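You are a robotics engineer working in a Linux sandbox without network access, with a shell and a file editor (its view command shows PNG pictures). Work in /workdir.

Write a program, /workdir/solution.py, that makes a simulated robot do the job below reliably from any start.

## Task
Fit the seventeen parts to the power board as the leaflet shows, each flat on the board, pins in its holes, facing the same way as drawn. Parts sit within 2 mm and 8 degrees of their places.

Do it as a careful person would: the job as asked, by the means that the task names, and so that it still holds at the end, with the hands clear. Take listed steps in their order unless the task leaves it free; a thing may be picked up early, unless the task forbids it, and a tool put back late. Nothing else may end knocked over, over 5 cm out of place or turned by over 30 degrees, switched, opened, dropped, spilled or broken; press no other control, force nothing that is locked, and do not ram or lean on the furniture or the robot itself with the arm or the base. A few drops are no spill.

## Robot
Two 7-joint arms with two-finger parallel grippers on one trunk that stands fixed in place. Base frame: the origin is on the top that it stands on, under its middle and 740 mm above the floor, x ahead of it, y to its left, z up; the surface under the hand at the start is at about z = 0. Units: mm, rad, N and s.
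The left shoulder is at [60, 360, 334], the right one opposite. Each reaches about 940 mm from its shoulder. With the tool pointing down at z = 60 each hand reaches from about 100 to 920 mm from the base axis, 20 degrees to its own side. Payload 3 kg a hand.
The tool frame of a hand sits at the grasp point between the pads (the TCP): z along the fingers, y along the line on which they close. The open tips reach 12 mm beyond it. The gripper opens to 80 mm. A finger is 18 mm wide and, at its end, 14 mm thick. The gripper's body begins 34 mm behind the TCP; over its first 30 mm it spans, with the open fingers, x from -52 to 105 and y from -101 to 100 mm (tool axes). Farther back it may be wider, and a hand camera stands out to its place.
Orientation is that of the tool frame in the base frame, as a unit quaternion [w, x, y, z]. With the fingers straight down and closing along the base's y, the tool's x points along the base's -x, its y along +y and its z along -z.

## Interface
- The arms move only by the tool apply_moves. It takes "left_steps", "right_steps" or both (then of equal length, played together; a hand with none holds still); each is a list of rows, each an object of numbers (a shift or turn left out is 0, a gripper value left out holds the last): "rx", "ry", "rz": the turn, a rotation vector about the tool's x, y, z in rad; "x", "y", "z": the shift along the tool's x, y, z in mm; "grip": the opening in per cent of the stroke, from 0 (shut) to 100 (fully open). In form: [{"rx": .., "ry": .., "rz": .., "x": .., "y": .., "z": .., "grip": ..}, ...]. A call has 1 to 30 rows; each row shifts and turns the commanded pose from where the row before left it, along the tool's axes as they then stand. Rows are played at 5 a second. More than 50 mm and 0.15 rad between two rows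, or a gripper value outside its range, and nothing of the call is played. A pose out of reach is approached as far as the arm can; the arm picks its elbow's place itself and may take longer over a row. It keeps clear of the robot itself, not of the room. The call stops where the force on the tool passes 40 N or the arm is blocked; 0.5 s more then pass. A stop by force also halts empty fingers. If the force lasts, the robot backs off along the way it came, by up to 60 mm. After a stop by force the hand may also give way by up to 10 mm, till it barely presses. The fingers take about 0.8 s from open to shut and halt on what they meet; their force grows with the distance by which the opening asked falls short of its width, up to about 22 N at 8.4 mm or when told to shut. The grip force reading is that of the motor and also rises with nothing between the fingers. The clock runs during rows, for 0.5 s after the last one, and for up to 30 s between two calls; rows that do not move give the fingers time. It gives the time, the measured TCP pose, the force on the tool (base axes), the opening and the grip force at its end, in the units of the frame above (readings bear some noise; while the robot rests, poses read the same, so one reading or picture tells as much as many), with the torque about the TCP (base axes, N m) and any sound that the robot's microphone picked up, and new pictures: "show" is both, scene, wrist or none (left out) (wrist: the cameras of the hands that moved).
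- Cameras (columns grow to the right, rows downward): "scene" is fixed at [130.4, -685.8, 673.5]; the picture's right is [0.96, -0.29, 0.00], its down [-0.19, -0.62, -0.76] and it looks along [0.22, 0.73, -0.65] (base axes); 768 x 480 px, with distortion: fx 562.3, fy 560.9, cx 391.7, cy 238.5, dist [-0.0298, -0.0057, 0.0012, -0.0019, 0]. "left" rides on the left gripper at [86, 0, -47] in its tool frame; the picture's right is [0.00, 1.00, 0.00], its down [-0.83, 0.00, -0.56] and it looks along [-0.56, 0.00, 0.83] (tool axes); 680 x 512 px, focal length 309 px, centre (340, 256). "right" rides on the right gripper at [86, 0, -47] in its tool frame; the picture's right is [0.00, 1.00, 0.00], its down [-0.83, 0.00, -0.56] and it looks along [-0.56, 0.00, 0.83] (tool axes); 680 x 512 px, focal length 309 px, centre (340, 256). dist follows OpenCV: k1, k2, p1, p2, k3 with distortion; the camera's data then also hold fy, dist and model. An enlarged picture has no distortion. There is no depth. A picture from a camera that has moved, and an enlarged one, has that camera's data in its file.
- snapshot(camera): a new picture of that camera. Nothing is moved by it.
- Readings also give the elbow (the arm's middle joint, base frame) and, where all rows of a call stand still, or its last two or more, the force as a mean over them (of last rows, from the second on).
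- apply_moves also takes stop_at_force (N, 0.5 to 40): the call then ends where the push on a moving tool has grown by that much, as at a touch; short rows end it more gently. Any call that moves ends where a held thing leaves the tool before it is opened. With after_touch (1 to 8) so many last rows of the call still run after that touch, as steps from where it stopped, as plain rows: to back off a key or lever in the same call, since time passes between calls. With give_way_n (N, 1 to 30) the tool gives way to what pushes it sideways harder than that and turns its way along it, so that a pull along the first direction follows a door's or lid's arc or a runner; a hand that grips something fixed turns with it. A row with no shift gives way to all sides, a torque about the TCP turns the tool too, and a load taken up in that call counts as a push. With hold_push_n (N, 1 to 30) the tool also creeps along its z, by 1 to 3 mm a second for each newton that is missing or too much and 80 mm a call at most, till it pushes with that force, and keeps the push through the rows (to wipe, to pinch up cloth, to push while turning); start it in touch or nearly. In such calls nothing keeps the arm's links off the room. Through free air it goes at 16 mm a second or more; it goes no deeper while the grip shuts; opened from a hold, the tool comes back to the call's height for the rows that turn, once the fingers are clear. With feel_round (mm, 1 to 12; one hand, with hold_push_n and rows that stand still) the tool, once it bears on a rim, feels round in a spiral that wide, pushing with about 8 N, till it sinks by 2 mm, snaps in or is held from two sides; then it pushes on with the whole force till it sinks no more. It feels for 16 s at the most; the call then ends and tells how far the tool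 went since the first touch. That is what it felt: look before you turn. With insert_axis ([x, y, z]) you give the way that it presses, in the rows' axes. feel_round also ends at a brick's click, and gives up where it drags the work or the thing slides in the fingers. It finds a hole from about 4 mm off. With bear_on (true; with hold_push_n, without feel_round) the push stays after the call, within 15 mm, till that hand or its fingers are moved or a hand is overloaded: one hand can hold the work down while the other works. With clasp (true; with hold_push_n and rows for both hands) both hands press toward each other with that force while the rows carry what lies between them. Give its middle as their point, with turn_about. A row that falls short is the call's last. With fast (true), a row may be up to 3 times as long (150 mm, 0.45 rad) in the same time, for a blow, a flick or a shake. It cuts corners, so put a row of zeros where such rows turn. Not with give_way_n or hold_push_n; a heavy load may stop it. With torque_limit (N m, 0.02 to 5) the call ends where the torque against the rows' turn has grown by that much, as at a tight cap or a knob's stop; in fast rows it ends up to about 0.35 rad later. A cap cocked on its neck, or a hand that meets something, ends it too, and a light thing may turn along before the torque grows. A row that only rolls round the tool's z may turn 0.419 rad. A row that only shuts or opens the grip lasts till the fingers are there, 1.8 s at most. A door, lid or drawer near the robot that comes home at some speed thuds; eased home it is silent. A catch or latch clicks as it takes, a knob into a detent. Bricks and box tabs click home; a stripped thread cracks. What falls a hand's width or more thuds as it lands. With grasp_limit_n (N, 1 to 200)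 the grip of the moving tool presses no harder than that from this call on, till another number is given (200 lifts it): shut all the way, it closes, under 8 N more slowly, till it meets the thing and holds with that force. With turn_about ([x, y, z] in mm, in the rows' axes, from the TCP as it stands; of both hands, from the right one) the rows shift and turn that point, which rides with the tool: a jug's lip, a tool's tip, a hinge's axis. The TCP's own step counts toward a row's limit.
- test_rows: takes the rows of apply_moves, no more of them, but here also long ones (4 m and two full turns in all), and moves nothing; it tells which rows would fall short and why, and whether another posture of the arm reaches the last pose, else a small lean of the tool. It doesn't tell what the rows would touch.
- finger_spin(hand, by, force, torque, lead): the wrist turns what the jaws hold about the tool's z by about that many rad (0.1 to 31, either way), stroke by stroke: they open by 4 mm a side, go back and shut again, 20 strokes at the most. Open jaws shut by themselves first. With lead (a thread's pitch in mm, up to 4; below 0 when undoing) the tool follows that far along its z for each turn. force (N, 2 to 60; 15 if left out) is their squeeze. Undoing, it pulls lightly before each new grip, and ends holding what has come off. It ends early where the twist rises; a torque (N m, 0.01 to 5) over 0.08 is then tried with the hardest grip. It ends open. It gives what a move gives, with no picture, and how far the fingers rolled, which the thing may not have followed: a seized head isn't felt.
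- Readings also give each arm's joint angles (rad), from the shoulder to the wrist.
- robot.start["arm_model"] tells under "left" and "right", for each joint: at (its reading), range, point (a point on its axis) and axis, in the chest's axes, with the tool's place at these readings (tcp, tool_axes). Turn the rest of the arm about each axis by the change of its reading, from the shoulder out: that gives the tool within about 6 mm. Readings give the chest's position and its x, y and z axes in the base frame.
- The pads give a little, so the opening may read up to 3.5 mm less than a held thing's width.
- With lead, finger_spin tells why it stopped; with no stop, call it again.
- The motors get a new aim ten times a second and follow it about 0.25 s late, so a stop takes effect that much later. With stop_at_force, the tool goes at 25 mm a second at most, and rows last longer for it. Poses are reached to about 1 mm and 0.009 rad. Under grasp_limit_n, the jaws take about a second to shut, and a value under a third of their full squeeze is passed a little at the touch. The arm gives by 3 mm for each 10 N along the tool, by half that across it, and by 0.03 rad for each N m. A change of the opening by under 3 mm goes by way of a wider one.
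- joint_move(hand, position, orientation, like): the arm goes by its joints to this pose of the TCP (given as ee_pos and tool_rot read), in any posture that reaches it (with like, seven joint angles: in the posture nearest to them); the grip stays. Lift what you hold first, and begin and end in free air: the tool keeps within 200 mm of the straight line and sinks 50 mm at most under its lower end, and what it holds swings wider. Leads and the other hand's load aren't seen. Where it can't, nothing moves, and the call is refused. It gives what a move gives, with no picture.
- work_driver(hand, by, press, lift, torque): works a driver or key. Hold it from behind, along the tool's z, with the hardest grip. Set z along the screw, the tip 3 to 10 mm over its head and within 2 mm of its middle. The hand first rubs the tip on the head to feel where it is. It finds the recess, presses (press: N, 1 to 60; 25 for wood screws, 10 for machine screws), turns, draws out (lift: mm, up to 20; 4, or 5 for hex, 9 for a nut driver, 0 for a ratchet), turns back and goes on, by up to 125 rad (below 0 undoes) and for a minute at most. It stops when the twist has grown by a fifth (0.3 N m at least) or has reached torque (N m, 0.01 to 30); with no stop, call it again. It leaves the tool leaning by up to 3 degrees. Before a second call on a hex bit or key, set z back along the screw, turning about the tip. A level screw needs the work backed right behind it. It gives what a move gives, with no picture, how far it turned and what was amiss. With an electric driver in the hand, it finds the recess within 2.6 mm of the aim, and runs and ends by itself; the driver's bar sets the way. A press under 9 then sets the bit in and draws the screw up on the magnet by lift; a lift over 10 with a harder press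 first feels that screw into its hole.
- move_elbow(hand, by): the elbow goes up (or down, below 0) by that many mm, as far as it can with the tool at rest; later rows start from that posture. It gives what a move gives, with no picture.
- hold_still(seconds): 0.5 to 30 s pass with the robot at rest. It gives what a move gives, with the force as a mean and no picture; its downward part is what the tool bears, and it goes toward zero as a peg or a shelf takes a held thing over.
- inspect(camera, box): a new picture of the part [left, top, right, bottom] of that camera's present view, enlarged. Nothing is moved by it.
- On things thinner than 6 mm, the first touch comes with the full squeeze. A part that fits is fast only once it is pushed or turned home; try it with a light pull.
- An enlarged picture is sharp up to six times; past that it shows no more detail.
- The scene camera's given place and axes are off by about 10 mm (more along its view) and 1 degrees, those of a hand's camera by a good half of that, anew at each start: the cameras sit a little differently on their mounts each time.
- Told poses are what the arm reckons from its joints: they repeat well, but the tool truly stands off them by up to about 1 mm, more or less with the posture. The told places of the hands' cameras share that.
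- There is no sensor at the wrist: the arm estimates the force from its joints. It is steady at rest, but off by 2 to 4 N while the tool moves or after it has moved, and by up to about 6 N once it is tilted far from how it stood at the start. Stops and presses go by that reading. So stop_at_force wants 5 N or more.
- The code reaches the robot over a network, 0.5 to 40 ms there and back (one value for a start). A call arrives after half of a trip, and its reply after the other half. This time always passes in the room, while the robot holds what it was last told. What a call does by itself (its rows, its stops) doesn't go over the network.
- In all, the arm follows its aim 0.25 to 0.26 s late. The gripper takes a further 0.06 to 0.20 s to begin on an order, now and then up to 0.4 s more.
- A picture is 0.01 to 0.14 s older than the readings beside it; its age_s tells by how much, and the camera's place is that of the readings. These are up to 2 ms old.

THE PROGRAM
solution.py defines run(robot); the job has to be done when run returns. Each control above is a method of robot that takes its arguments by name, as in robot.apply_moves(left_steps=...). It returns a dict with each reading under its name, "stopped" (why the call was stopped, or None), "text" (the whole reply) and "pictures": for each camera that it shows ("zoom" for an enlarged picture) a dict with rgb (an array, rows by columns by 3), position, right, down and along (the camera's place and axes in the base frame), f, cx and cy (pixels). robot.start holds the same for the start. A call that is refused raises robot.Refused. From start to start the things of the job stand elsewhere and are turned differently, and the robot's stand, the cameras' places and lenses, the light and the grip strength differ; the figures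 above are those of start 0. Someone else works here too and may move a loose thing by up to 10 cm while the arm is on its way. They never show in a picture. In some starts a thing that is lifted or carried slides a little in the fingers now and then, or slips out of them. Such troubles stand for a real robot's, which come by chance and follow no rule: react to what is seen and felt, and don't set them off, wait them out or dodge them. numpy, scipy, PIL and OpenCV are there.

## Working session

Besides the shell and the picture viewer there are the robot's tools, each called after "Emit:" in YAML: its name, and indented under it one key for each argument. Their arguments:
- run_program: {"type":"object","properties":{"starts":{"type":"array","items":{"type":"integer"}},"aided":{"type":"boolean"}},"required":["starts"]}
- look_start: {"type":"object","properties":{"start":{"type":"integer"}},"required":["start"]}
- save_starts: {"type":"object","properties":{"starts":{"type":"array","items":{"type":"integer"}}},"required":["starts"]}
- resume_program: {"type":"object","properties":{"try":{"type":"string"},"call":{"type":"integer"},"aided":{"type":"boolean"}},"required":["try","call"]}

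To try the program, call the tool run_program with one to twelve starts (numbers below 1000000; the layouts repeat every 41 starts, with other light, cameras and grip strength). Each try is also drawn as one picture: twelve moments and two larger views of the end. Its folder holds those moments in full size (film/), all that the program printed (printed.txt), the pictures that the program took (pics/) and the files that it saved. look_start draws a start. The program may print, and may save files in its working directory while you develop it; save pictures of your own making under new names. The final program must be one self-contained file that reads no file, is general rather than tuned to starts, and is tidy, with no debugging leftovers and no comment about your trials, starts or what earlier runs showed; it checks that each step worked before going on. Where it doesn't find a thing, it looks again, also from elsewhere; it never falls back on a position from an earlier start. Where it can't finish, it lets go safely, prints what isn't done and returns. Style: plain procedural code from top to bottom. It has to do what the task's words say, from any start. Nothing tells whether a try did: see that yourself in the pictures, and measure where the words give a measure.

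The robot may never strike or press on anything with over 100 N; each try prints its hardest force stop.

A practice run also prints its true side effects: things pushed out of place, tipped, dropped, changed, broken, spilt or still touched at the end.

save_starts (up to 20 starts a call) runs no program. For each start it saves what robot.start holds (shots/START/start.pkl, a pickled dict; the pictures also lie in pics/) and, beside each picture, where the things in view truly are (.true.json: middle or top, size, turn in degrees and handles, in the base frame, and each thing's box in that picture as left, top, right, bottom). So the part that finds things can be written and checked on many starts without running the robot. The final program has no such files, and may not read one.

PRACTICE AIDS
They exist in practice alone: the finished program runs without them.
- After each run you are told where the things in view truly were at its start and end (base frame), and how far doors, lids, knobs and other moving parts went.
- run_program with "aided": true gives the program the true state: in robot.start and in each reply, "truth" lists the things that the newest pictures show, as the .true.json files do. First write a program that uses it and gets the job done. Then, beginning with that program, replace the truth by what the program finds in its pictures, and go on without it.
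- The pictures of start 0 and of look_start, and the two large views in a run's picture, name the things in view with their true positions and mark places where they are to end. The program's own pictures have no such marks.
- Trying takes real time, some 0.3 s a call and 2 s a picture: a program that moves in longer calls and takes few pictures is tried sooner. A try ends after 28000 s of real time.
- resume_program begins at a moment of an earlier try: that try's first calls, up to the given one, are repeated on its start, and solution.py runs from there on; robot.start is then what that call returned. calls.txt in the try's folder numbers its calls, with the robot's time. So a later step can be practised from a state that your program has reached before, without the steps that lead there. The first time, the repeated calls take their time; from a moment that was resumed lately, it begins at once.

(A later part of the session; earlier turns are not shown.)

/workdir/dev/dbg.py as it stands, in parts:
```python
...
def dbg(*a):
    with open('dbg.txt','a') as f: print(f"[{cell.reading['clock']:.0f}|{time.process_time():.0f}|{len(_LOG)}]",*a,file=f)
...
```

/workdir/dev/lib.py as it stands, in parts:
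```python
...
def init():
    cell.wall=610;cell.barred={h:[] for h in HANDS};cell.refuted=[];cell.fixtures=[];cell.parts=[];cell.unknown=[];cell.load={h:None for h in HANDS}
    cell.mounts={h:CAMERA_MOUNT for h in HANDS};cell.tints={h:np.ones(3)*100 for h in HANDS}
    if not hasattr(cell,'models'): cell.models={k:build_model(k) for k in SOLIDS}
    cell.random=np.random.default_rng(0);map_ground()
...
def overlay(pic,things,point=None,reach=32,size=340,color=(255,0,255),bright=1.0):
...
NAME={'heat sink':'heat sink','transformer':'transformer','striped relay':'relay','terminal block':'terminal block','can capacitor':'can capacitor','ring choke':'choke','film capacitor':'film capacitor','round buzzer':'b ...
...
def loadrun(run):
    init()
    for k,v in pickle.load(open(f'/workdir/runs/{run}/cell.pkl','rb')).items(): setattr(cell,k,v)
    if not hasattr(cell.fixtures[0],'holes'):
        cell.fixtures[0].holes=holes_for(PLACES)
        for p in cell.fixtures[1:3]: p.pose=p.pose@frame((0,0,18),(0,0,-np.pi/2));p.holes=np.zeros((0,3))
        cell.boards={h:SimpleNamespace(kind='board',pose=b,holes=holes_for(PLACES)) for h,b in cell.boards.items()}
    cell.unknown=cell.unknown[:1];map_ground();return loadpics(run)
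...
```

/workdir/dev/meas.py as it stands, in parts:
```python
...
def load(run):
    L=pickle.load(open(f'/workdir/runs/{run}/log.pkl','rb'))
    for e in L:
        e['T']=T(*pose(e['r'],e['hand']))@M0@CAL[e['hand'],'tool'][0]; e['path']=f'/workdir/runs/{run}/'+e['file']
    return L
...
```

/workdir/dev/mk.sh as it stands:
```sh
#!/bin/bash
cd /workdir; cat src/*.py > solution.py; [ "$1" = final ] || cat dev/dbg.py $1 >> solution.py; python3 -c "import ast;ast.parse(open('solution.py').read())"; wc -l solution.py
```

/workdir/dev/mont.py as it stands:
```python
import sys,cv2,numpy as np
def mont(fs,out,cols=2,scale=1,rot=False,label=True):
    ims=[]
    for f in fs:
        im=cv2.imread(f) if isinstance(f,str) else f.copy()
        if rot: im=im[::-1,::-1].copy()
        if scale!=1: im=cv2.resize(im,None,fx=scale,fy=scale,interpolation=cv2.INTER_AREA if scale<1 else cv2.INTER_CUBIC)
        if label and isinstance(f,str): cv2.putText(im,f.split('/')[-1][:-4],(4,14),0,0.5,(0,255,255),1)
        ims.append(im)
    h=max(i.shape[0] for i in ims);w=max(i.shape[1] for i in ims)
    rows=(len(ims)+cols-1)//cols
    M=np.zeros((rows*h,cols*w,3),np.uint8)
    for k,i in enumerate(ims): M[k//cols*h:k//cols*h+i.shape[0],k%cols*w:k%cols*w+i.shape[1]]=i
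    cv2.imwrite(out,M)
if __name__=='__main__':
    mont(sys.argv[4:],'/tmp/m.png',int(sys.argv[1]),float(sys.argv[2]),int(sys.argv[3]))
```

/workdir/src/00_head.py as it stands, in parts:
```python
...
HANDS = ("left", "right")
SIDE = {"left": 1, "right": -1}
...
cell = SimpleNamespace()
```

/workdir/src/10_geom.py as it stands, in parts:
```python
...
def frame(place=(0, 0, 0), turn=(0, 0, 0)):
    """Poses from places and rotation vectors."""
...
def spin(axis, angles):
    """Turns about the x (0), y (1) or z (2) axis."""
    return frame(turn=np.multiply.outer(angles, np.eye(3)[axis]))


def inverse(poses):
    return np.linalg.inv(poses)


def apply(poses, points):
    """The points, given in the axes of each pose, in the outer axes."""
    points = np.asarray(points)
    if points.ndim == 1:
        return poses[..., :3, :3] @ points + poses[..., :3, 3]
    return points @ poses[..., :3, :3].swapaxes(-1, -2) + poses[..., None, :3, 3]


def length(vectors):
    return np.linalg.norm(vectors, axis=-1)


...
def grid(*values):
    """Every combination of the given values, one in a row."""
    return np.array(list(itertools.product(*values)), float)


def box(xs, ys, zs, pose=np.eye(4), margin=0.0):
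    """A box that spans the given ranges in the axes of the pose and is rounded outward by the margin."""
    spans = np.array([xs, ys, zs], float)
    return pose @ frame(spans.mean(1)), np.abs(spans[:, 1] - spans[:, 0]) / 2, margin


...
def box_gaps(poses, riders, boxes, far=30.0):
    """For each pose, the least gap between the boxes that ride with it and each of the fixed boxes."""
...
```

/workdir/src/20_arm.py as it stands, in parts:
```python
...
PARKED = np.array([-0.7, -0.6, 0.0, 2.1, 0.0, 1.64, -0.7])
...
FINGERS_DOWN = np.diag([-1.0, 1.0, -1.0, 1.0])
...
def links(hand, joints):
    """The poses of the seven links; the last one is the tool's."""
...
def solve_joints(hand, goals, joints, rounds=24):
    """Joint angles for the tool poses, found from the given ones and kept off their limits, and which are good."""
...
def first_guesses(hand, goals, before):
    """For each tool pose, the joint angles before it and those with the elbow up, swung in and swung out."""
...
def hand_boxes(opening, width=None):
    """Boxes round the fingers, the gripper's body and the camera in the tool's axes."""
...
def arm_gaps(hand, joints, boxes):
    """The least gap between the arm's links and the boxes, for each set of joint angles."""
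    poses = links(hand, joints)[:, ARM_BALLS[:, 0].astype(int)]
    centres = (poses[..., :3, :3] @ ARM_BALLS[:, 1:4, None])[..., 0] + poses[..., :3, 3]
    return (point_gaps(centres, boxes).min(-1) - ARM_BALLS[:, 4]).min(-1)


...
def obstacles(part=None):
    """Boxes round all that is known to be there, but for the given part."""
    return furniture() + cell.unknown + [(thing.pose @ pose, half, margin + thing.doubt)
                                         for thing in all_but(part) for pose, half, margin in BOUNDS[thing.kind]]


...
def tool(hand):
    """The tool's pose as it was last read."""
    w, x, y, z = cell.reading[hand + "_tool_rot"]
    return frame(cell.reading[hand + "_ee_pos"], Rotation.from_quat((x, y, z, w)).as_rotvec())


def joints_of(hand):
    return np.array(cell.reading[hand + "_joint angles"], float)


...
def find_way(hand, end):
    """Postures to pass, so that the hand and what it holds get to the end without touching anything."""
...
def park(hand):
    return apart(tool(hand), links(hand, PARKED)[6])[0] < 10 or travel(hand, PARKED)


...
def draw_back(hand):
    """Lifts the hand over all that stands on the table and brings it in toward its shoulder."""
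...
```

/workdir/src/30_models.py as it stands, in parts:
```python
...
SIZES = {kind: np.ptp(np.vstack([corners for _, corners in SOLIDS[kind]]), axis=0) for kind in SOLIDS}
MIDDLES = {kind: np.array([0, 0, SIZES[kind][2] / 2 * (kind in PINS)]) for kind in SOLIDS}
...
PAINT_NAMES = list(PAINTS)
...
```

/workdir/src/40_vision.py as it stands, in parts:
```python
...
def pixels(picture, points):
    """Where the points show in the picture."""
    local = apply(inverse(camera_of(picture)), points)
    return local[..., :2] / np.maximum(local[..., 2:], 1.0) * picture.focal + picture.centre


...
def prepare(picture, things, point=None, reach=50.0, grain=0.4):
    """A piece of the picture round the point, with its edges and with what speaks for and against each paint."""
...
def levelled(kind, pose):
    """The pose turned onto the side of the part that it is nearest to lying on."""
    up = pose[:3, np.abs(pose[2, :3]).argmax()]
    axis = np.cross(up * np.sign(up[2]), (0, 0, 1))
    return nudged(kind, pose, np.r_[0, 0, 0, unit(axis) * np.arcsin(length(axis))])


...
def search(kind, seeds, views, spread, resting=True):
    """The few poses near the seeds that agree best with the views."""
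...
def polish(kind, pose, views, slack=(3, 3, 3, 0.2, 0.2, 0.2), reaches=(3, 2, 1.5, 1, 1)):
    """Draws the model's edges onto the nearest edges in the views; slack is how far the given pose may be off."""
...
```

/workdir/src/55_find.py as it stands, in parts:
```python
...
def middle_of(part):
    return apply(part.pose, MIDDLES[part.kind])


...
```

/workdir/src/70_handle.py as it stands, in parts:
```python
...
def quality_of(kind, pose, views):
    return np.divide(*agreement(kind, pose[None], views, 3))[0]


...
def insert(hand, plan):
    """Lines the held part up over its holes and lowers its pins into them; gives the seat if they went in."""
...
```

View /tmp/m.png

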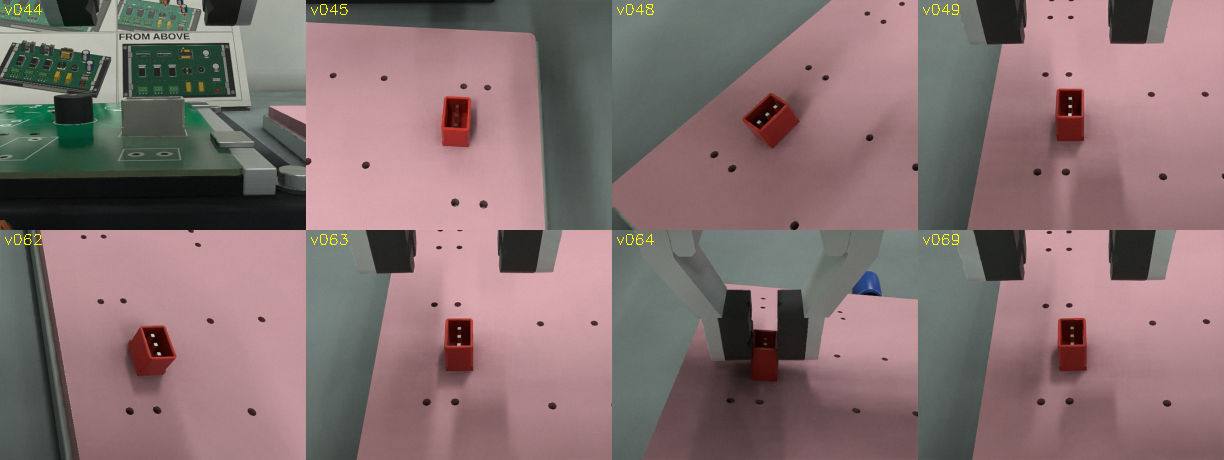

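```bash
cd /workdir; cat > dev/lg.sh <<'E'
#!/bin/bash
# lg.sh run [from-time] [to-time] [exclude]
awk -F'[][|]' -v a=${2:-0} -v b=${3:-99999} '$2>=a&&$2<=b' /workdir/runs/$1/dbg.txt | sed -e 's/, /,/g' -e 's/|[0-9]*|/|/' -e 's/it found no way there; nothing moved//' -e 's/; the commanded.*//' -e 's/  */ /g' | grep -v -E "${4:-measure_hold|examine True|plan_end|fit_holes|is_seated True}" | cut -c1-${5:-170}
E
chmod +x dev/lg.sh; dev/lg.sh 012_start5 135; echo; dev/lg.sh 012_start7 135
```

```text
[142|37] touch_down [0.5 0.3 1.5] F[1.6,1.1,4.9] 
[144|37] press 14 [ 0.1 -0.1 -0.1] F[0.2,-0.2,13.2] z23.1
[146|37] SHORT 105 right [4.46,0.0] [314.7 -36.2 76.8] [-0.47,0.62,0.94,2.69,-1.01,0.07,-0.52] []
[146|38] fill ==== True ('buzzer',58,0)
[146|38] -- move 106 white [349,-374,7]t178y89
[166|41] pick_up True #113 lay2 c16.4 w22/22 t43,-0>-34 q[0.8] w21.5
[180|42] set_down True white [373,-203,23]t90y179
[180|42] -- move 132 white [373,-203,23]t90y179
[194|45] pick_up True #136 BOARD c7.0 w22/22 t49,-0>-26 l12 q[0.8] w21.5
[205|48] touch_down [ 0.8 -0.5 2.5] F[0.3,0.2,-0.5] stop
[209|48] press 14 [ 0.2 0.1 -0.1] F[-2.5,-1.1,13.4] z23.0
[212|48] SHORT 159 right [4.5,0.01] [294.7 -74.4 78.6] [0.14,0.26,0.6,2.57,0.27,0.74,-2.63] []
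[212|49] fill ==== True ('white socket',95,-29)
[212|49] -- move 160 red so[199,-87,6]t180y179
[238|52] pick_up True #167 lay2 c17.3 w14/14 t-33,1>48 q[0.61] w13.6
[255|53] set_down True red so[294,-183,23]t90y-90
[255|53] -- move 190 red so[294,-183,23]t90y-90
[263|55] pick_up False #195 BOARD c9.2 w14/14 t46,-2>-30 l15 q[] w28.7
[263|55] -- move 196 red so[295,-183,23]t91y-89
[278|58] pick_up True #200 BOARD c11.5 w14/17 t45,-0>-30 l15 q[0.63] w13.3
[288|61] touch_down [-0.9 0.1 3.6] F[-1.3,-0.8,-0.3] stop
[288|61] STOPPED 220 apply_moves stopped in row 4 (left hand): it sank and bears again,or is held from two sides
[295|61] press 10 [-0.1 0.5 -0.7] F[-1.4,-1.3,-0.8] it sank and bears again,or is held from two sides; the comm z25.6
[299|61] press 14 [ 0.1 -0.2 -0.1] F[-2.5,3.2,15.5] z23.6
[302|61] SHORT 226 left [4.4,0.0] [263.7 -74.9 80.1] [0.12,0.61,0.86,2.27,-0.06,0.74,-2.14] []
[302|62] fill ==== True ('red socket',95,-58)
[302|62] -- move 227 termin[313,180,7]t93y-179
[329|65] pick_up True #235 BOARD c11.6 w23/23 t-26,1>52 l-12 q[0.45] w22.0
[345|68] touch_down [ 0.8 -0. -0.2] F[0.2,1.8,-0.9] 
[349|68] press 14 [ 4.9 0.5 -11.1] F[4.6,-4.6,10.9] z11.9
[352|68] SHORT 264 right [7.38,0.0] [280.8 111.8 77.6] [1.16,0.53,-0.16,2.05,0.68,1.04,0.51] []
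[352|69] is_seated False [-0.22,-0.15]
[356|71] -- move 269 termin[254,112,30]t92y-90
[361|73] pick_up False #273 BOARD c6.0 w23/23 t59,1>-31 l3 q[] w37.1
[361|73] -- move 274 termin[254,112,30]t92y-90
[366|75] pick_up False #278 BOARD c8.5 w23/23 t61,0>-27 l3 q[] w37.1
[366|75] -- move 279 termin[254,112,30]t91y-90
[371|77] pick_up False #283 BOARD c9.2 w23/28 t56,-0>-31 l3 q[] w42.0
[371|77] -- move 284 termin[445,185,6]t89y-85
[387|80] pick_up True #289 lay2 c15.5 w23/23 t14,-0>15 q[0.71] w22.3
[394|81] set_down True termin[355,322,24]t90y-90
[394|81] -- move 304 termin[355,322,24]t90y-90
[409|84] pick_up True #308 BOARD c10.4 w23/23 t-19,0>62 l-9 q[0.64] w22.3
[409|85] low_way NONE
[418|87] touch_down [-0.1 0.2 1.4] F[-0.3,-0.4,2.5] stop
[419|87] touch_down [-0.2 0.7 9.6] F[-0.5,-0.4,0.7] stop
[419|87] STOPPED 325 apply_moves stopped in row 4 (right hand): it sank and bears again,or is held from two sides
[426|87] press 10 [ 3.4 2.2 -13.5] F[0.3,0.5,2.0] it sank and bears again,or is held from two sides; the com z19.4
[431|87] press 14 [ -0.4 0.9 -14. ] F[-1.9,0.1,11.8] z9.3

[142|37] touch_down [-0.2 -0.9 2.4] F[-1.3,0.1,0.2] stop
[143|37] press 14 [ 0. 0.2 -0.1] F[-2.8,-0.1,14.9] z24.8
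[147|37] SHORT 101 right [4.9,0.0] [316. -36.6 79.1] [-0.04,0.48,1.02,2.78,0.77,-0.41,-1.11] []
[147|38] fill ==== True ('buzzer',58,0)
[147|38] -- move 102 white [228,-164,26]t2y-139
[168|41] pick_up True #109 BOARD c2.2 w10/10 t11,0>11 l-0 q[0.63] w9.0
[178|44] touch_down [ 0.3 -0.5 1.3] F[-1.5,1.4,4.5] 
[179|44] press 14 [ 0.1 0. -0.1] F[-2.8,4.6,12.5] z24.7
[182|44] SHORT 129 left [4.53,0.0] [286.6 -75.2 78.8] [1.05,0.38,0.05,2.29,-0.18,0.66,-0.32] []
[182|45] is_seated False [0.06,0.04]
[243|69] survey 16 missing ['terminal block'] weak []
[243|69] look_again [287. -75. 31.] 16 new ['film c[408,-210,6]t90y-113','film c[402,-160,7]t96y145','transf[399,418,20]t1y-143','can ca[286,-363,11]t90y94','can ca[162,-
[243|69] examine False l white [287,-75,31]t0y90 q0.06 l3 moved [0.0,0.0]
[243|69] -- move 185 white [553,-185,8]t170y-3
[262|70] find_way NONE right [-0.0,0.52,0.01,2.16,0.66,0.9,0.52] [-0.04,0.47,0.23,2.27,1.52,0.35,0.79] [ 545.6 -289.5 48.1] [ 582.2 -256.5 54.6]
[262|70] find_way NONE right [-0.0,0.52,0.01,2.16,0.66,0.9,0.52] [0.02,0.38,0.17,2.39,0.74,0.24,1.56] [ 545.6 -289.5 48.1] [ 568.1 -275.1 72. ]
[273|72] find_way NONE right [0.24,0.19,0.32,2.53,-1.81,0.36,-0.87] [-0.04,0.47,0.23,2.27,1.52,0.35,0.8] [444.9 -95.8 113.3] [ 582.3 -256.4 54.6]
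[275|73] move_part NO PLAN
[275|73] -- move 198 white [563,-186,6]t100y-4
[287|75] find_way NONE right [0.04,0.4,0.14,2.36,0.74,0.26,1.56] [-0.29,0.13,0.74,2.61,1.82,0.25,0.76] [ 577.7 -276.5 70.5] [ 456.7 -183.1 120.2]
[287|75] find_way NONE right [0.04,0.4,0.14,2.36,0.74,0.26,1.56] [0.31,0.2,0.24,2.51,-1.84,0.34,-0.86] [ 577.7 -276.5 70.5] [453.9 -97.1 111.2]
[287|75] find_way NONE right [0.04,0.4,0.14,2.36,0.74,0.26,1.56] [-0.42,0.15,0.44,2.59,0.97,0.66,0.73] [ 577.7 -276.5 70.5] [ 473.9 -294.6 111.2]
[287|75] find_way NONE right [0.04,0.4,0.14,2.36,0.74,0.26,1.56] [-0.22,0.04,0.66,2.73,-1.56,0.5,-0.72] [ 577.7 -276.5 70.5] [ 424.9 -206.9 112.4]
[287|75] find_way NONE right [0.04,0.4,0.14,2.36,0.74,0.26,1.56] [-0.11,0.17,0.18,2.41,0.36,0.73,0.84] [ 577.7 -276.5 70.5] [ 522.4 -293.8 138.4]
[287|75] find_way NONE right [0.04,0.4,0.14,2.36,0.74,0.26,1.56] [-0.31,0.28,0.33,2.34,0.54,0.92,0.66] [ 577.7 -276.5 70.5] [ 507.3 -276.2 120.2]
[298|79] look_again [ 563. -186. 6.] 16 new ['white [488,-180,7]t118y176']
[298|79] examine False r white [563,-186,6]t100y-4 q0.00 l1 moved [0.0,0.0]
[298|79] -- move 213 white [488,-180,7]t118y176
[316|83] look_again [ 488. -180. 7.] 16 new ['white [603,-187,8]t114y179']
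[316|83] examine False r white [488,-180,7]t118y176 q0.14 l1 moved [0.0,0.0]
[316|83] -- move 222 white [603,-187,8]t114y179
[334|87] move_part NO PLAN
[334|87] -- move 233 white [603,-188,6]t103y-4
[348|91] move_part NO PLAN
[348|91] -- move 243 white [602,-188,6]t104y-3
```

```bash
cd /workdir; grep -h REFUSED runs/01[012]_start*/dbg.txt | sed -e 's/.*nothing moved//' -e 's/, /,/g' | cut -c1-150 | head -24; python3 - <<'E'
import pickle
for s,a,b in((1,66,76),(5,68,76),(7,42,48)):
    L=pickle.load(open(f'runs/012_start{s}/log.pkl','rb'))
    print([(i,e['tag'][:4]) for i,e in enumerate(L) if a<=i<b])
E
dev/lg.sh 012_start1 299 313 xxx; dev/lg.sh 012_start5 320 350 xxx
```

```text
 left [1.28,0.34,0.02,2.37,-0.01,0.44,-1.3] [1.45,0.24,0.0,2.54,0.0,0.36,-2.74] [113.0,-92.0,85.0]
 left [1.28,0.34,0.02,2.37,-0.01,0.44,-1.3] [1.1,0.13,0.36,2.66,-0.12,0.37,-2.62] [98.0,-60.0,102.0]
 left [1.28,0.34,0.02,2.37,-0.01,0.44,-1.3] [1.21,0.2,0.25,2.53,-0.13,0.42,-2.1] [103.0,-98.0,102.0]
 right [1.17,0.86,0.0,1.44,0.39,0.84,1.43] [0.92,0.62,0.47,2.09,1.17,0.18,1.17] [191.0,237.0,65.0]
 right [1.17,0.86,0.0,1.44,0.39,0.84,1.43] [1.25,0.47,0.0,1.85,0.0,0.82,1.25] [264.0,249.0,168.0]
 left [-0.0,0.1,0.13,2.84,0.08,0.79,0.04] [0.86,-1.01,-1.6,2.96,-1.3,1.27,0.56] [272.0,439.0,85.0]
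 left [-0.0,0.03,0.08,2.9,-0.35,0.79,-0.13] [0.51,-1.04,-1.63,2.95,-1.3,1.25,0.71] [234.0,503.0,81.0]
 left [-0.0,0.03,0.08,2.9,-0.35,0.79,-0.13] [0.8,-0.96,-1.62,2.92,-1.3,1.23,0.45] [272.0,475.0,81.0]
 left [-0.24,0.11,-0.35,2.77,0.0,0.87,-0.08] [1.12,-1.06,-1.63,2.95,-1.28,1.26,0.81] [283.0,369.0,83.0]
 left [0.9,0.68,0.07,1.34,0.2,1.3,0.88] [1.26,0.85,-0.0,1.42,0.0,0.87,1.25] [284.0,-332.0,90.0]
 left [1.0,0.74,0.03,1.44,-0.03,0.97,-1.06] [1.25,1.05,-0.01,1.1,0.12,1.58,0.16] [243.0,-255.0,59.0]
 left [1.33,0.09,-0.06,2.82,0.02,0.23,-1.38] [2.36,-0.92,-1.71,2.88,-1.5,0.91,0.96] [202.0,93.0,79.0]
 left [1.33,0.32,-0.01,2.34,0.01,0.48,1.31] [1.5,0.53,-0.25,1.94,0.19,0.69,1.65] [250.0,-231.0,116.0]
 right [1.19,0.41,-0.0,2.23,0.0,0.5,0.67] [1.24,0.61,0.0,1.82,-0.0,0.71,1.24] [273.0,253.0,102.0]
 left [1.16,0.58,0.04,1.97,-0.04,0.59,-0.34] [1.24,0.82,-0.01,1.5,0.23,1.07,0.57] [252.0,-277.0,71.0]
 left [-0.73,0.14,-0.47,2.95,0.41,0.69,-0.05] [0.67,-1.1,-1.8,2.96,-1.38,1.1,1.36] [267.0,444.0,62.0]
 left [0.47,0.08,0.18,2.05,0.13,1.09,1.12] [1.11,0.6,0.19,1.94,0.27,0.72,1.05] [198.0,-226.0,73.0]
 left [1.18,0.52,0.18,2.12,0.44,0.47,1.47] [1.2,0.67,0.1,1.63,0.32,0.81,1.58] [226.0,-323.0,142.0]
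 left [1.19,0.37,0.16,2.14,0.41,0.6,1.53] [1.08,0.6,0.21,1.94,0.25,0.72,1.07] [198.0,-226.0,73.0]
 left [1.19,0.37,0.16,2.14,0.41,0.6,1.53] [1.04,0.62,0.19,1.87,0.23,0.77,1.03] [237.0,-229.0,78.0]
 left [1.29,0.42,0.01,2.25,-0.0,0.47,1.3] [1.44,0.62,-0.21,1.86,0.19,0.69,1.64] [267.0,-246.0,93.0]
 left [0.18,0.32,0.0,2.45,0.0,0.37,-1.4] [1.67,-0.89,-1.66,2.91,-1.37,1.18,0.27] [297.0,290.0,69.0]
 left [0.18,0.32,0.0,2.45,0.0,0.37,-1.4] [1.43,-0.95,-1.68,2.9,-1.32,1.19,0.51] [303.0,339.0,69.0]
 left [0.18,0.32,0.0,2.45,0.0,0.37,-1.4] [1.76,-1.04,-1.71,2.95,-1.33,1.2,0.9] [243.0,238.0,69.0]
[(66, 'exam'), (67, 'pick'), (68, 'meas'), (69, 'inse'), (70, 'meas'), (71, 'move'), (72, 'exam'), (73, 'exam'), (74, 'look'), (75, 'look')]
[(68, 'move'), (69, 'exam'), (70, 'exam'), (71, 'exam'), (72, 'exam'), (73, 'exam'), (74, 'exam'), (75, 'exam')]
[(42, 'inse'), (43, 'meas'), (44, 'move'), (45, 'exam'), (46, 'exam'), (47, 'look')]
[300|68] pick_up True #219 lay2 c16.0 w14/14 t-23,-1>-22 q[0.72] w13.6
[300|69] measure_hold [0.04,0.51] [-1.2,0.3,2.3,-0.1,19.0,0.0]
[300|69] plan_end BOARD c4.9 w14/14 t-42,-1>34 l-15
[305|70] fit_holes 16 [-0.1 -0.1 -0.2]
[305|71] measure_hold [0.19,0.25] [0.0,0.1,0.1,-0.0,-0.0,0.0]
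[309|71] touch_down [-0.8 -0.8 0.9] F[0.3,0.1,0.6] 
[312|71] STOPPED 240 apply_moves stopped in row 3 (left hand): the force on the tool passed its limit at 40 N (the readings are from after the stop)
[313|71] press 14 [ 0.2 0.4 -3.2] F[0.5,0.3,0.3] the force on the tool passed its limit at 40 N (the readings z20.7
[329|65] pick_up True #235 BOARD c11.6 w23/23 t-26,1>52 l-12 q[0.45] w22.0
[329|66] measure_hold [-0.06,-0.04] [-0.3,-0.0,0.0,0.1,-0.1,-0.0]
[329|66] plan_end BOARD c6.7 w22/22 t-26,1>52 l-12
[341|67] fit_holes 13 [-0.3 0.4 -0.2]
[341|68] measure_hold [0.32,0.45] [-2.9,0.3,5.8,0.1,17.3,-0.1]
[345|68] touch_down [ 0.8 -0. -0.2] F[0.2,1.8,-0.9] 
[349|68] press 14 [ 4.9 0.5 -11.1] F[4.6,-4.6,10.9] z11.9
```

```bash
cd /workdir; python3 - <<'E'
import pickle
L=pickle.load(open('runs/012_start5/log.pkl','rb'))
print([(i,e['tag'][:4]) for i,e in enumerate(L) if 62<=i<69])
E
cd runs; python3 ../dev/mont.py 4 0.5 1 012_start1/v067.png 012_start1/v068.png 012_start1/v070.png 012_start1/v071.png 012_start5/v064.png 012_start5/v065.png 012_start5/v067.png 012_start5/v068.png 012_start7/v043.png 012_start7/v044.png 012_start7/v045.png 012_start7/v046.png
```

```text
[(62, 'exam'), (63, 'exam'), (64, 'pick'), (65, 'meas'), (66, 'inse'), (67, 'meas'), (68, 'move')]
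```

View /tmp/m.png

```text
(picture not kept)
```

```bash
cd /workdir; cat > /tmp/a.py <<'E'
exec(open('/workdir/dev/lib.py').read())
for run,name,ids in(('012_start1','small red socket',(67,68,69,70,71)),('012_start5','terminal block',(64,65,66,67,68))):
    P=loadrun(run)
    for i in ids:
        p=P[i];ts=[t for t in p.e['truth'] if t['name']==name]
        if not ts: print(i,'-');continue
        t=min(ts,key=lambda t:length(p.tool[:3,3]-t['centre']))
        print(i,p.tag,{k:v for k,v in t.items() if k in('centre','yaw','tilt')},'in tool',apply(inverse(p.tool),np.array(t['centre'])).round(1),'tool tilt',np.degrees(np.arcsin(p.tool[2,0])).round(1))
E
python3 /tmp/a.py
```

```text
67 pick_up {'centre': [246.0, -154.0, 23.0], 'yaw': -150.0, 'tilt': 90} in tool [17.1  0.1 47.9] tool tilt -23.6
68 measure_hold {'centre': [246.0, -154.0, 64.0], 'yaw': -150.0, 'tilt': 90} in tool [ 1.1  0.2 12.2] tool tilt -23.4
69 insert {'centre': [207.0, -26.0, 64.0], 'yaw': -90.0, 'tilt': 33} in tool [ 1.  -0.1 12.6] tool tilt 33.5
70 measure_hold {'centre': [207.0, -26.0, 64.0], 'yaw': -90.0, 'tilt': 33} in tool [ 1.  -0.1 12.6] tool tilt 33.5
71 move_part {'centre': [157.0, -26.0, 5.0], 'yaw': -90.0, 'tilt': 90} in tool [13.6  0.5 92.7] tool tilt 33.4
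64 pick_up {'centre': [313.0, 178.0, 7.0], 'yaw': -178.0, 'tilt': 90} in tool [11.7 -0.1 50.4] tool tilt -25.7
65 measure_hold {'centre': [312.0, 179.0, 46.0], 'yaw': -178.0, 'tilt': 90} in tool [-4.  -0.5 16.7] tool tilt -25.7
66 insert {'centre': [261.0, 112.0, 64.0], 'yaw': -89.0, 'tilt': 13} in tool [-3.9 -0.7 16.6] tool tilt 52.0
67 measure_hold {'centre': [261.0, 112.0, 64.0], 'yaw': -89.0, 'tilt': 13} in tool [-3.9 -0.7 16.6] tool tilt 52.0
68 move_part {'centre': [255.0, 112.0, 31.0], 'yaw': -89.0, 'tilt': 90} in tool [-6.6  0.7 45.8] tool tilt 34.4
```

```bash
cd /workdir; cat > /tmp/a.py <<'E'
exec(open('/workdir/dev/lib.py').read())
out=[]
for run,name,i0,ids in(('012_start1','small red socket',68,(68,70)),('012_start5','terminal block',65,(65,67))):
    P=loadrun(run);kind=NAME[name];p=P[i0]
    t=min([t for t in p.e['truth'] if t['name']==name],key=lambda t:length(p.tool[:3,3]-t['centre']))
    part=min([q for q in p.e['parts'] if q.kind==kind],key=lambda q:length(middle_of(q)[:2]-t['centre'][:2]))
    pose=levelled(kind,part.pose);pose=frame(t['centre']-apply(pose,[0,0,(SIZES[kind][2]-4.5)/2]))@pose
    ih=inverse(p.tool)@pose
    print('believed',apply(part.pose,[0,0,(SIZES[kind][2]-4.5)/2]))
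    for i in ids:
        p=P[i];w=p.tool@ih;pt=apply(w,MIDDLES[kind])
        v=prepare(p,cell.fixtures+[q for q in p.e['parts'] if length(q.pose[:3,3]-part.pose[:3,3])>1],pt,40,0.3)
        pol=polish(kind,w,[v],(1,1,1,.002,.002,.002))
        print(i,quality_of(kind,w,[v]),quality_of(kind,pol,[v]),(inverse(p.tool)@(pol-w))[:3,3],v.rgb.shape)
        c=np.round(pixels(v,pt)).astype(int);print('  hsv',cv2.cvtColor(v.colours[c[1]-12:c[1]+13:6,c[0]+8:c[0]+9].copy(),cv2.COLOR_RGB2HSV).reshape(-1,3).round(2).tolist())
        out.append(overlay(p,[SimpleNamespace(kind=kind,pose=pol)],pt,24,300,bright=1.5))
        ev=v.evidence[PAINT_NAMES.index('red' if 'red' in kind else 'green')]
        im=np.dstack([np.uint8((ev+1)*100)]*3);im[...,2]=np.maximum(im[...,2],np.uint8(255*np.clip(length(v.fields[2]),0,1)));im[v.distance<130]//=2
        out.append(cv2.resize(im[c[1]-80:c[1]+80,c[0]-80:c[0]+80],(300,300))[::-1,::-1])
mont(out,'/tmp/m.png',4)
E
python3 /tmp/a.py
```

```text
believed [ 245.32 -154.24   23.04]
68 -0.03324355016041329 0.3779685381707046 [ 0.95 -0.1   0.24] (267, 267, 3)
  hsv [[2.4200000762939453, 0.8100000023841858, 0.3100000023841858], [2.200000047683716, 0.8100000023841858, 0.30000001192092896], [3.4000000953674316, 0.7900000214576721, 0.28999999165534973], [2.940000057220459, 0.75, 0.46000000834465027], [5.699999809265137, 0.3799999952316284, 1.0499999523162842]]
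70 0.013756323707770557 0.10829251036754338 [ 1.57 -0.18 -0.46] (262, 267, 3)
  hsv [[2.630000114440918, 0.9100000262260437, 0.7599999904632568], [3.0399999618530273, 0.8600000143051147, 0.6899999976158142], [0.5400000214576721, 0.5600000023841858, 1.0199999809265137], [3.5899999141693115, 0.8299999833106995, 0.699999988079071], [11.970000267028809, 0.5299999713897705, 0.8500000238418579]]
believed [313.16 178.15   6.42]
65 -0.21777345562630132 -0.04957705255544783 [-0.68  0.56  0.93] (267, 267, 3)
  hsv [[358.82000732421875, 0.25999999046325684, 1.3300000429153442], [356.25, 0.2800000011920929, 1.309999942779541], [106.22000122070312, 0.38999998569488525, 0.6200000047683716], [101.1500015258789, 0.41999998688697815, 0.5899999737739563], [104.83000183105469, 0.4300000071525574, 0.5699999928474426]]
67 0.14219128597536235 0.3734015016160025 [-1.28  0.48  1.66] (267, 266, 3)
  hsv [[2.6600000858306885, 0.07000000029802322, 1.4900000095367432], [356.5400085449219, 0.05999999865889549, 1.4299999475479126], [121.63999938964844, 0.3700000047683716, 1.2300000190734863], [122.44000244140625, 0.46000000834465027, 1.3600000143051147], [123.22000122070312, 0.4699999988079071, 1.2899999618530273]]
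```

View /tmp/m.png

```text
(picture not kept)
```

```bash
cd /workdir; cat > /tmp/a.py <<'E'
exec(open('/workdir/dev/lib.py').read())
import re,ast
init();seen=set()
def ft(h,q):
    L=links(h,q);b=np.array([60,360*SIDE[h]])
    hb=np.vstack([apply(L[6]@p,grid(*zip(-hf,hf))) for p,hf,m in hand_boxes(40)[6:]])
    return f"q2 {q[1]:.2f} q4 {q[3]:.2f} q5 {q[4]:.2f} q6 {q[5]:.2f} el {(L[3,:3,3]-[*b,0]).round().astype(int).tolist()} wr r{length(L[4,:2,3]-b):.0f} z{L[4,2,3]:.0f} hand r{length(hb[:,:2]-b).min():.0f} pole{length(hb[:,:2]).min():.0f} oth{length(hb[:,:2]-b*[1,-1]).min():.0f}"
for f in sorted(glob.glob('/workdir/runs/0*/dbg.txt')):
    for l in open(f):
        m=re.search(r'REFUSED.* (left|right) (\[.*?\]) (\[.*?\])',l)
        if m:
            h,a,b=m[1],ast.literal_eval(m[2]),ast.literal_eval(m[3])
            for tag,q in(('ok ',a),('REF',b)):
                if tuple(q) not in seen and q[3]>2.8: seen.add(tuple(q));print(tag,h[0],ft(h,np.array(q)))
E
python3 /tmp/a.py | sort | head -40; cd runs/012_start7; python3 - <<'E'
import pickle
L=pickle.load(open('log.pkl','rb'))
print([(i,e['tag'][:4]) for i,e in enumerate(L) if 66<=i<80])
E
python3 ../../dev/mont.py 3 0.55 1 v069.png v070.png v075.png
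```

```text
REF l q2 -0.64 q4 2.91 q5 -2.35 q6 -0.23 el [-2, 227, 569] wr r238 z246 hand r128 pole340 oth637
REF l q2 -0.79 q4 2.94 q5 -2.18 q6 0.28 el [-10, 249, 545] wr r236 z271 hand r191 pole362 oth630
REF l q2 -0.85 q4 2.95 q5 -1.25 q6 1.09 el [189, 170, 539] wr r237 z294 hand r146 pole175 oth464
REF l q2 -0.89 q4 2.91 q5 -1.37 q6 1.18 el [107, 241, 527] wr r250 z292 hand r179 pole302 oth575
REF l q2 -0.92 q4 2.88 q5 -1.50 q6 0.91 el [241, 124, 516] wr r259 z285 hand r192 pole117 oth383
REF l q2 -0.95 q4 2.90 q5 -1.32 q6 1.19 el [44, 271, 510] wr r253 z290 hand r164 pole348 oth626
REF l q2 -0.96 q4 2.92 q5 -1.30 q6 1.23 el [-123, 245, 512] wr r248 z301 hand r163 pole451 oth757
REF l q2 -1.01 q4 2.94 q5 -1.32 q6 1.20 el [-45, 281, 494] wr r240 z287 hand r142 pole390 oth674
REF l q2 -1.01 q4 2.96 q5 -1.30 q6 1.27 el [-113, 258, 500] wr r236 z303 hand r143 pole422 oth722
REF l q2 -1.04 q4 2.95 q5 -1.30 q6 1.25 el [-200, 206, 490] wr r238 z299 hand r142 pole482 oth796
REF l q2 -1.04 q4 2.95 q5 -1.33 q6 1.20 el [133, 258, 484] wr r235 z283 hand r138 pole240 oth514
REF l q2 -1.06 q4 2.95 q5 -1.28 q6 1.26 el [-47, 286, 484] wr r238 z300 hand r142 pole382 oth663
REF l q2 -1.10 q4 2.96 q5 -1.38 q6 1.10 el [-178, 243, 461] wr r228 z266 hand r158 pole438 oth750
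REF l q2 -1.19 q4 2.93 q5 -1.16 q6 1.32 el [112, 291, 430] wr r235 z256 hand r131 pole241 oth521
REF l q2 -1.24 q4 2.85 q5 -0.55 q6 2.01 el [-237, 172, 479] wr r241 z464 hand r105 pole430 oth750
ok  l q2 -0.13 q4 2.87 q5 -0.06 q6 0.97 el [32, 44, 656] wr r267 z330 hand r173 pole477 oth773
ok  l q2 -0.24 q4 2.91 q5 0.11 q6 1.02 el [20, -44, 657] wr r254 z345 hand r160 pole392 oth674
ok  l q2 -0.47 q4 2.83 q5 -0.24 q6 1.05 el [37, 116, 637] wr r275 z385 hand r206 pole313 oth537
ok  l q2 -0.74 q4 2.88 q5 -0.21 q6 1.51 el [-154, -7, 622] wr r218 z483 hand r134 pole437 oth732
ok  l q2 -0.75 q4 2.88 q5 -0.64 q6 1.14 el [58, 212, 576] wr r263 z343 hand r173 pole319 oth566
ok  l q2 -0.75 q4 2.88 q5 -2.41 q6 -0.14 el [3, 256, 537] wr r237 z219 hand r129 pole342 oth639
ok  l q2 -1.00 q4 2.87 q5 -0.39 q6 1.77 el [-220, 81, 562] wr r209 z500 hand r108 pole434 oth742
ok  l q2 0.03 q4 2.90 q5 -0.35 q6 0.79 el [92, -7, 647] wr r253 z289 hand r172 pole364 oth646
ok  l q2 0.09 q4 2.82 q5 0.02 q6 0.23 el [31, -106, 641] wr r279 z287 hand r260 pole118 oth298
ok  l q2 0.10 q4 2.84 q5 0.08 q6 0.79 el [113, -11, 640] wr r271 z281 hand r178 pole362 oth621
ok  l q2 0.14 q4 2.95 q5 0.41 q6 0.69 el [62, 106, 637] wr r229 z260 hand r135 pole495 oth842
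[(66, 'surv'), (67, 'surv'), (68, 'surv'), (69, 'exam'), (70, 'exam'), (71, 'exam'), (72, 'exam'), (73, 'exam'), (74, 'exam'), (75, 'exam'), (76, 'exam'), (77, 'look'), (78, 'look'), (79, 'exam')]
```

View /tmp/m.png

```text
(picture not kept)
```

```bash
cd /workdir; ls runs/012_start1/film | head -20 | tr '\n' ' '; python3 - <<'E'
import sys,glob;sys.path.insert(0,'dev')
from mont import mont
f=sorted(glob.glob('runs/012_start1/film/*.png'))
mont([f[0],f[-1]],'/tmp/m.png',2,0.8)
E
```

```text
00_0s.png 01_20s.png 02_48s.png 03_68s.png 04_117s.png 05_147s.png 06_173s.png 07_218s.png 08_258s.png 09_302s.png 10_375s.png 11_432s.png 
```

View /tmp/m.png

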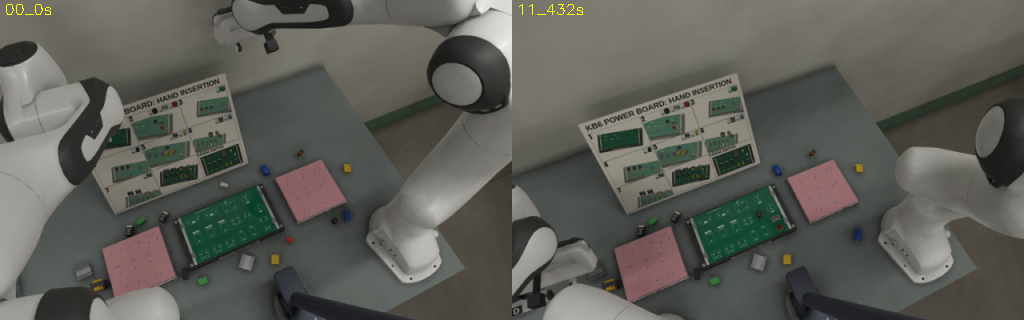

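```bash
cd /workdir; cat > /tmp/x.py <<'E'
def _run(robot):
    vars(cell).update(robot=robot, reading=robot.start, wall=610, fixtures=[], parts=[], barred={h:[] for h in HANDS}, load=dict.fromkeys(HANDS))
    cell.aim={h:tool(h) for h in HANDS};s=int(os.getcwd().split('start')[-1]);rng=np.random.default_rng(s)
    cell.unknown=[box((150,700),(-1200,1200),(0,290))]
    for h in HANDS: draw_back(h)
    for h in HANDS: park(h)
    c=pickle.load(open(f'/workdir/runs/012_start{s%41}/cell.pkl','rb'));cell.fixtures=c['fixtures'];cell.unknown=c['unknown']+[box((0,700),(-900,900),(0,50))]
    h=HANDS[(s//41)%2];out=[]
    while cell.reading['clock']<170:
        a=rng.uniform(-1.2,1.2);r=rng.uniform(130,300)
        g=frame((60+r*np.cos(a),360*SIDE[h]+r*np.sin(a),rng.uniform(85,120)),(0,0,rng.uniform(0,6.3)))@FINGERS_DOWN@spin(1,rng.uniform(-.5,.9))
        q,ok=solve_joints(h,g[None],first_guesses(h,g[None],PARKED)[0,rng.choice([1,2,2,3,3])]);q=q[0]
        B=[b for b in obstacles() if b[2]<100]
        if not ok[0] or q[3]<2.8 or arm_gaps(h,q[None],B)[0]<12 or box_gaps(g[None],hand_boxes(80),B).min()<12: continue
        fu=furniture
        globals()['furniture']=lambda:[b for b in fu() if b[2]<100]
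        way=find_way(h,q);globals()['furniture']=fu
        if not way: continue
        for p in way:
            T=links(h,p)[6];x,y,z,w=Rotation.from_matrix(T[:3,:3]).as_quat().tolist();q0=joints_of(h)
            try: cell.reading=robot.r.joint_move(hand=h,position=T[:3,3].tolist(),orientation=[w,x,y,z],like=p.tolist());out.append((h,q0,p,joints_of(h),cell.reading['stopped']))
            except robot.Refused as e: out.append((h,q0,p,None,str(e)));break
    pickle.dump(out,open('probe.pkl','wb'));print(len(out))
E
dev/mk.sh /tmp/x.py
```

```text
1911 solution.py
```

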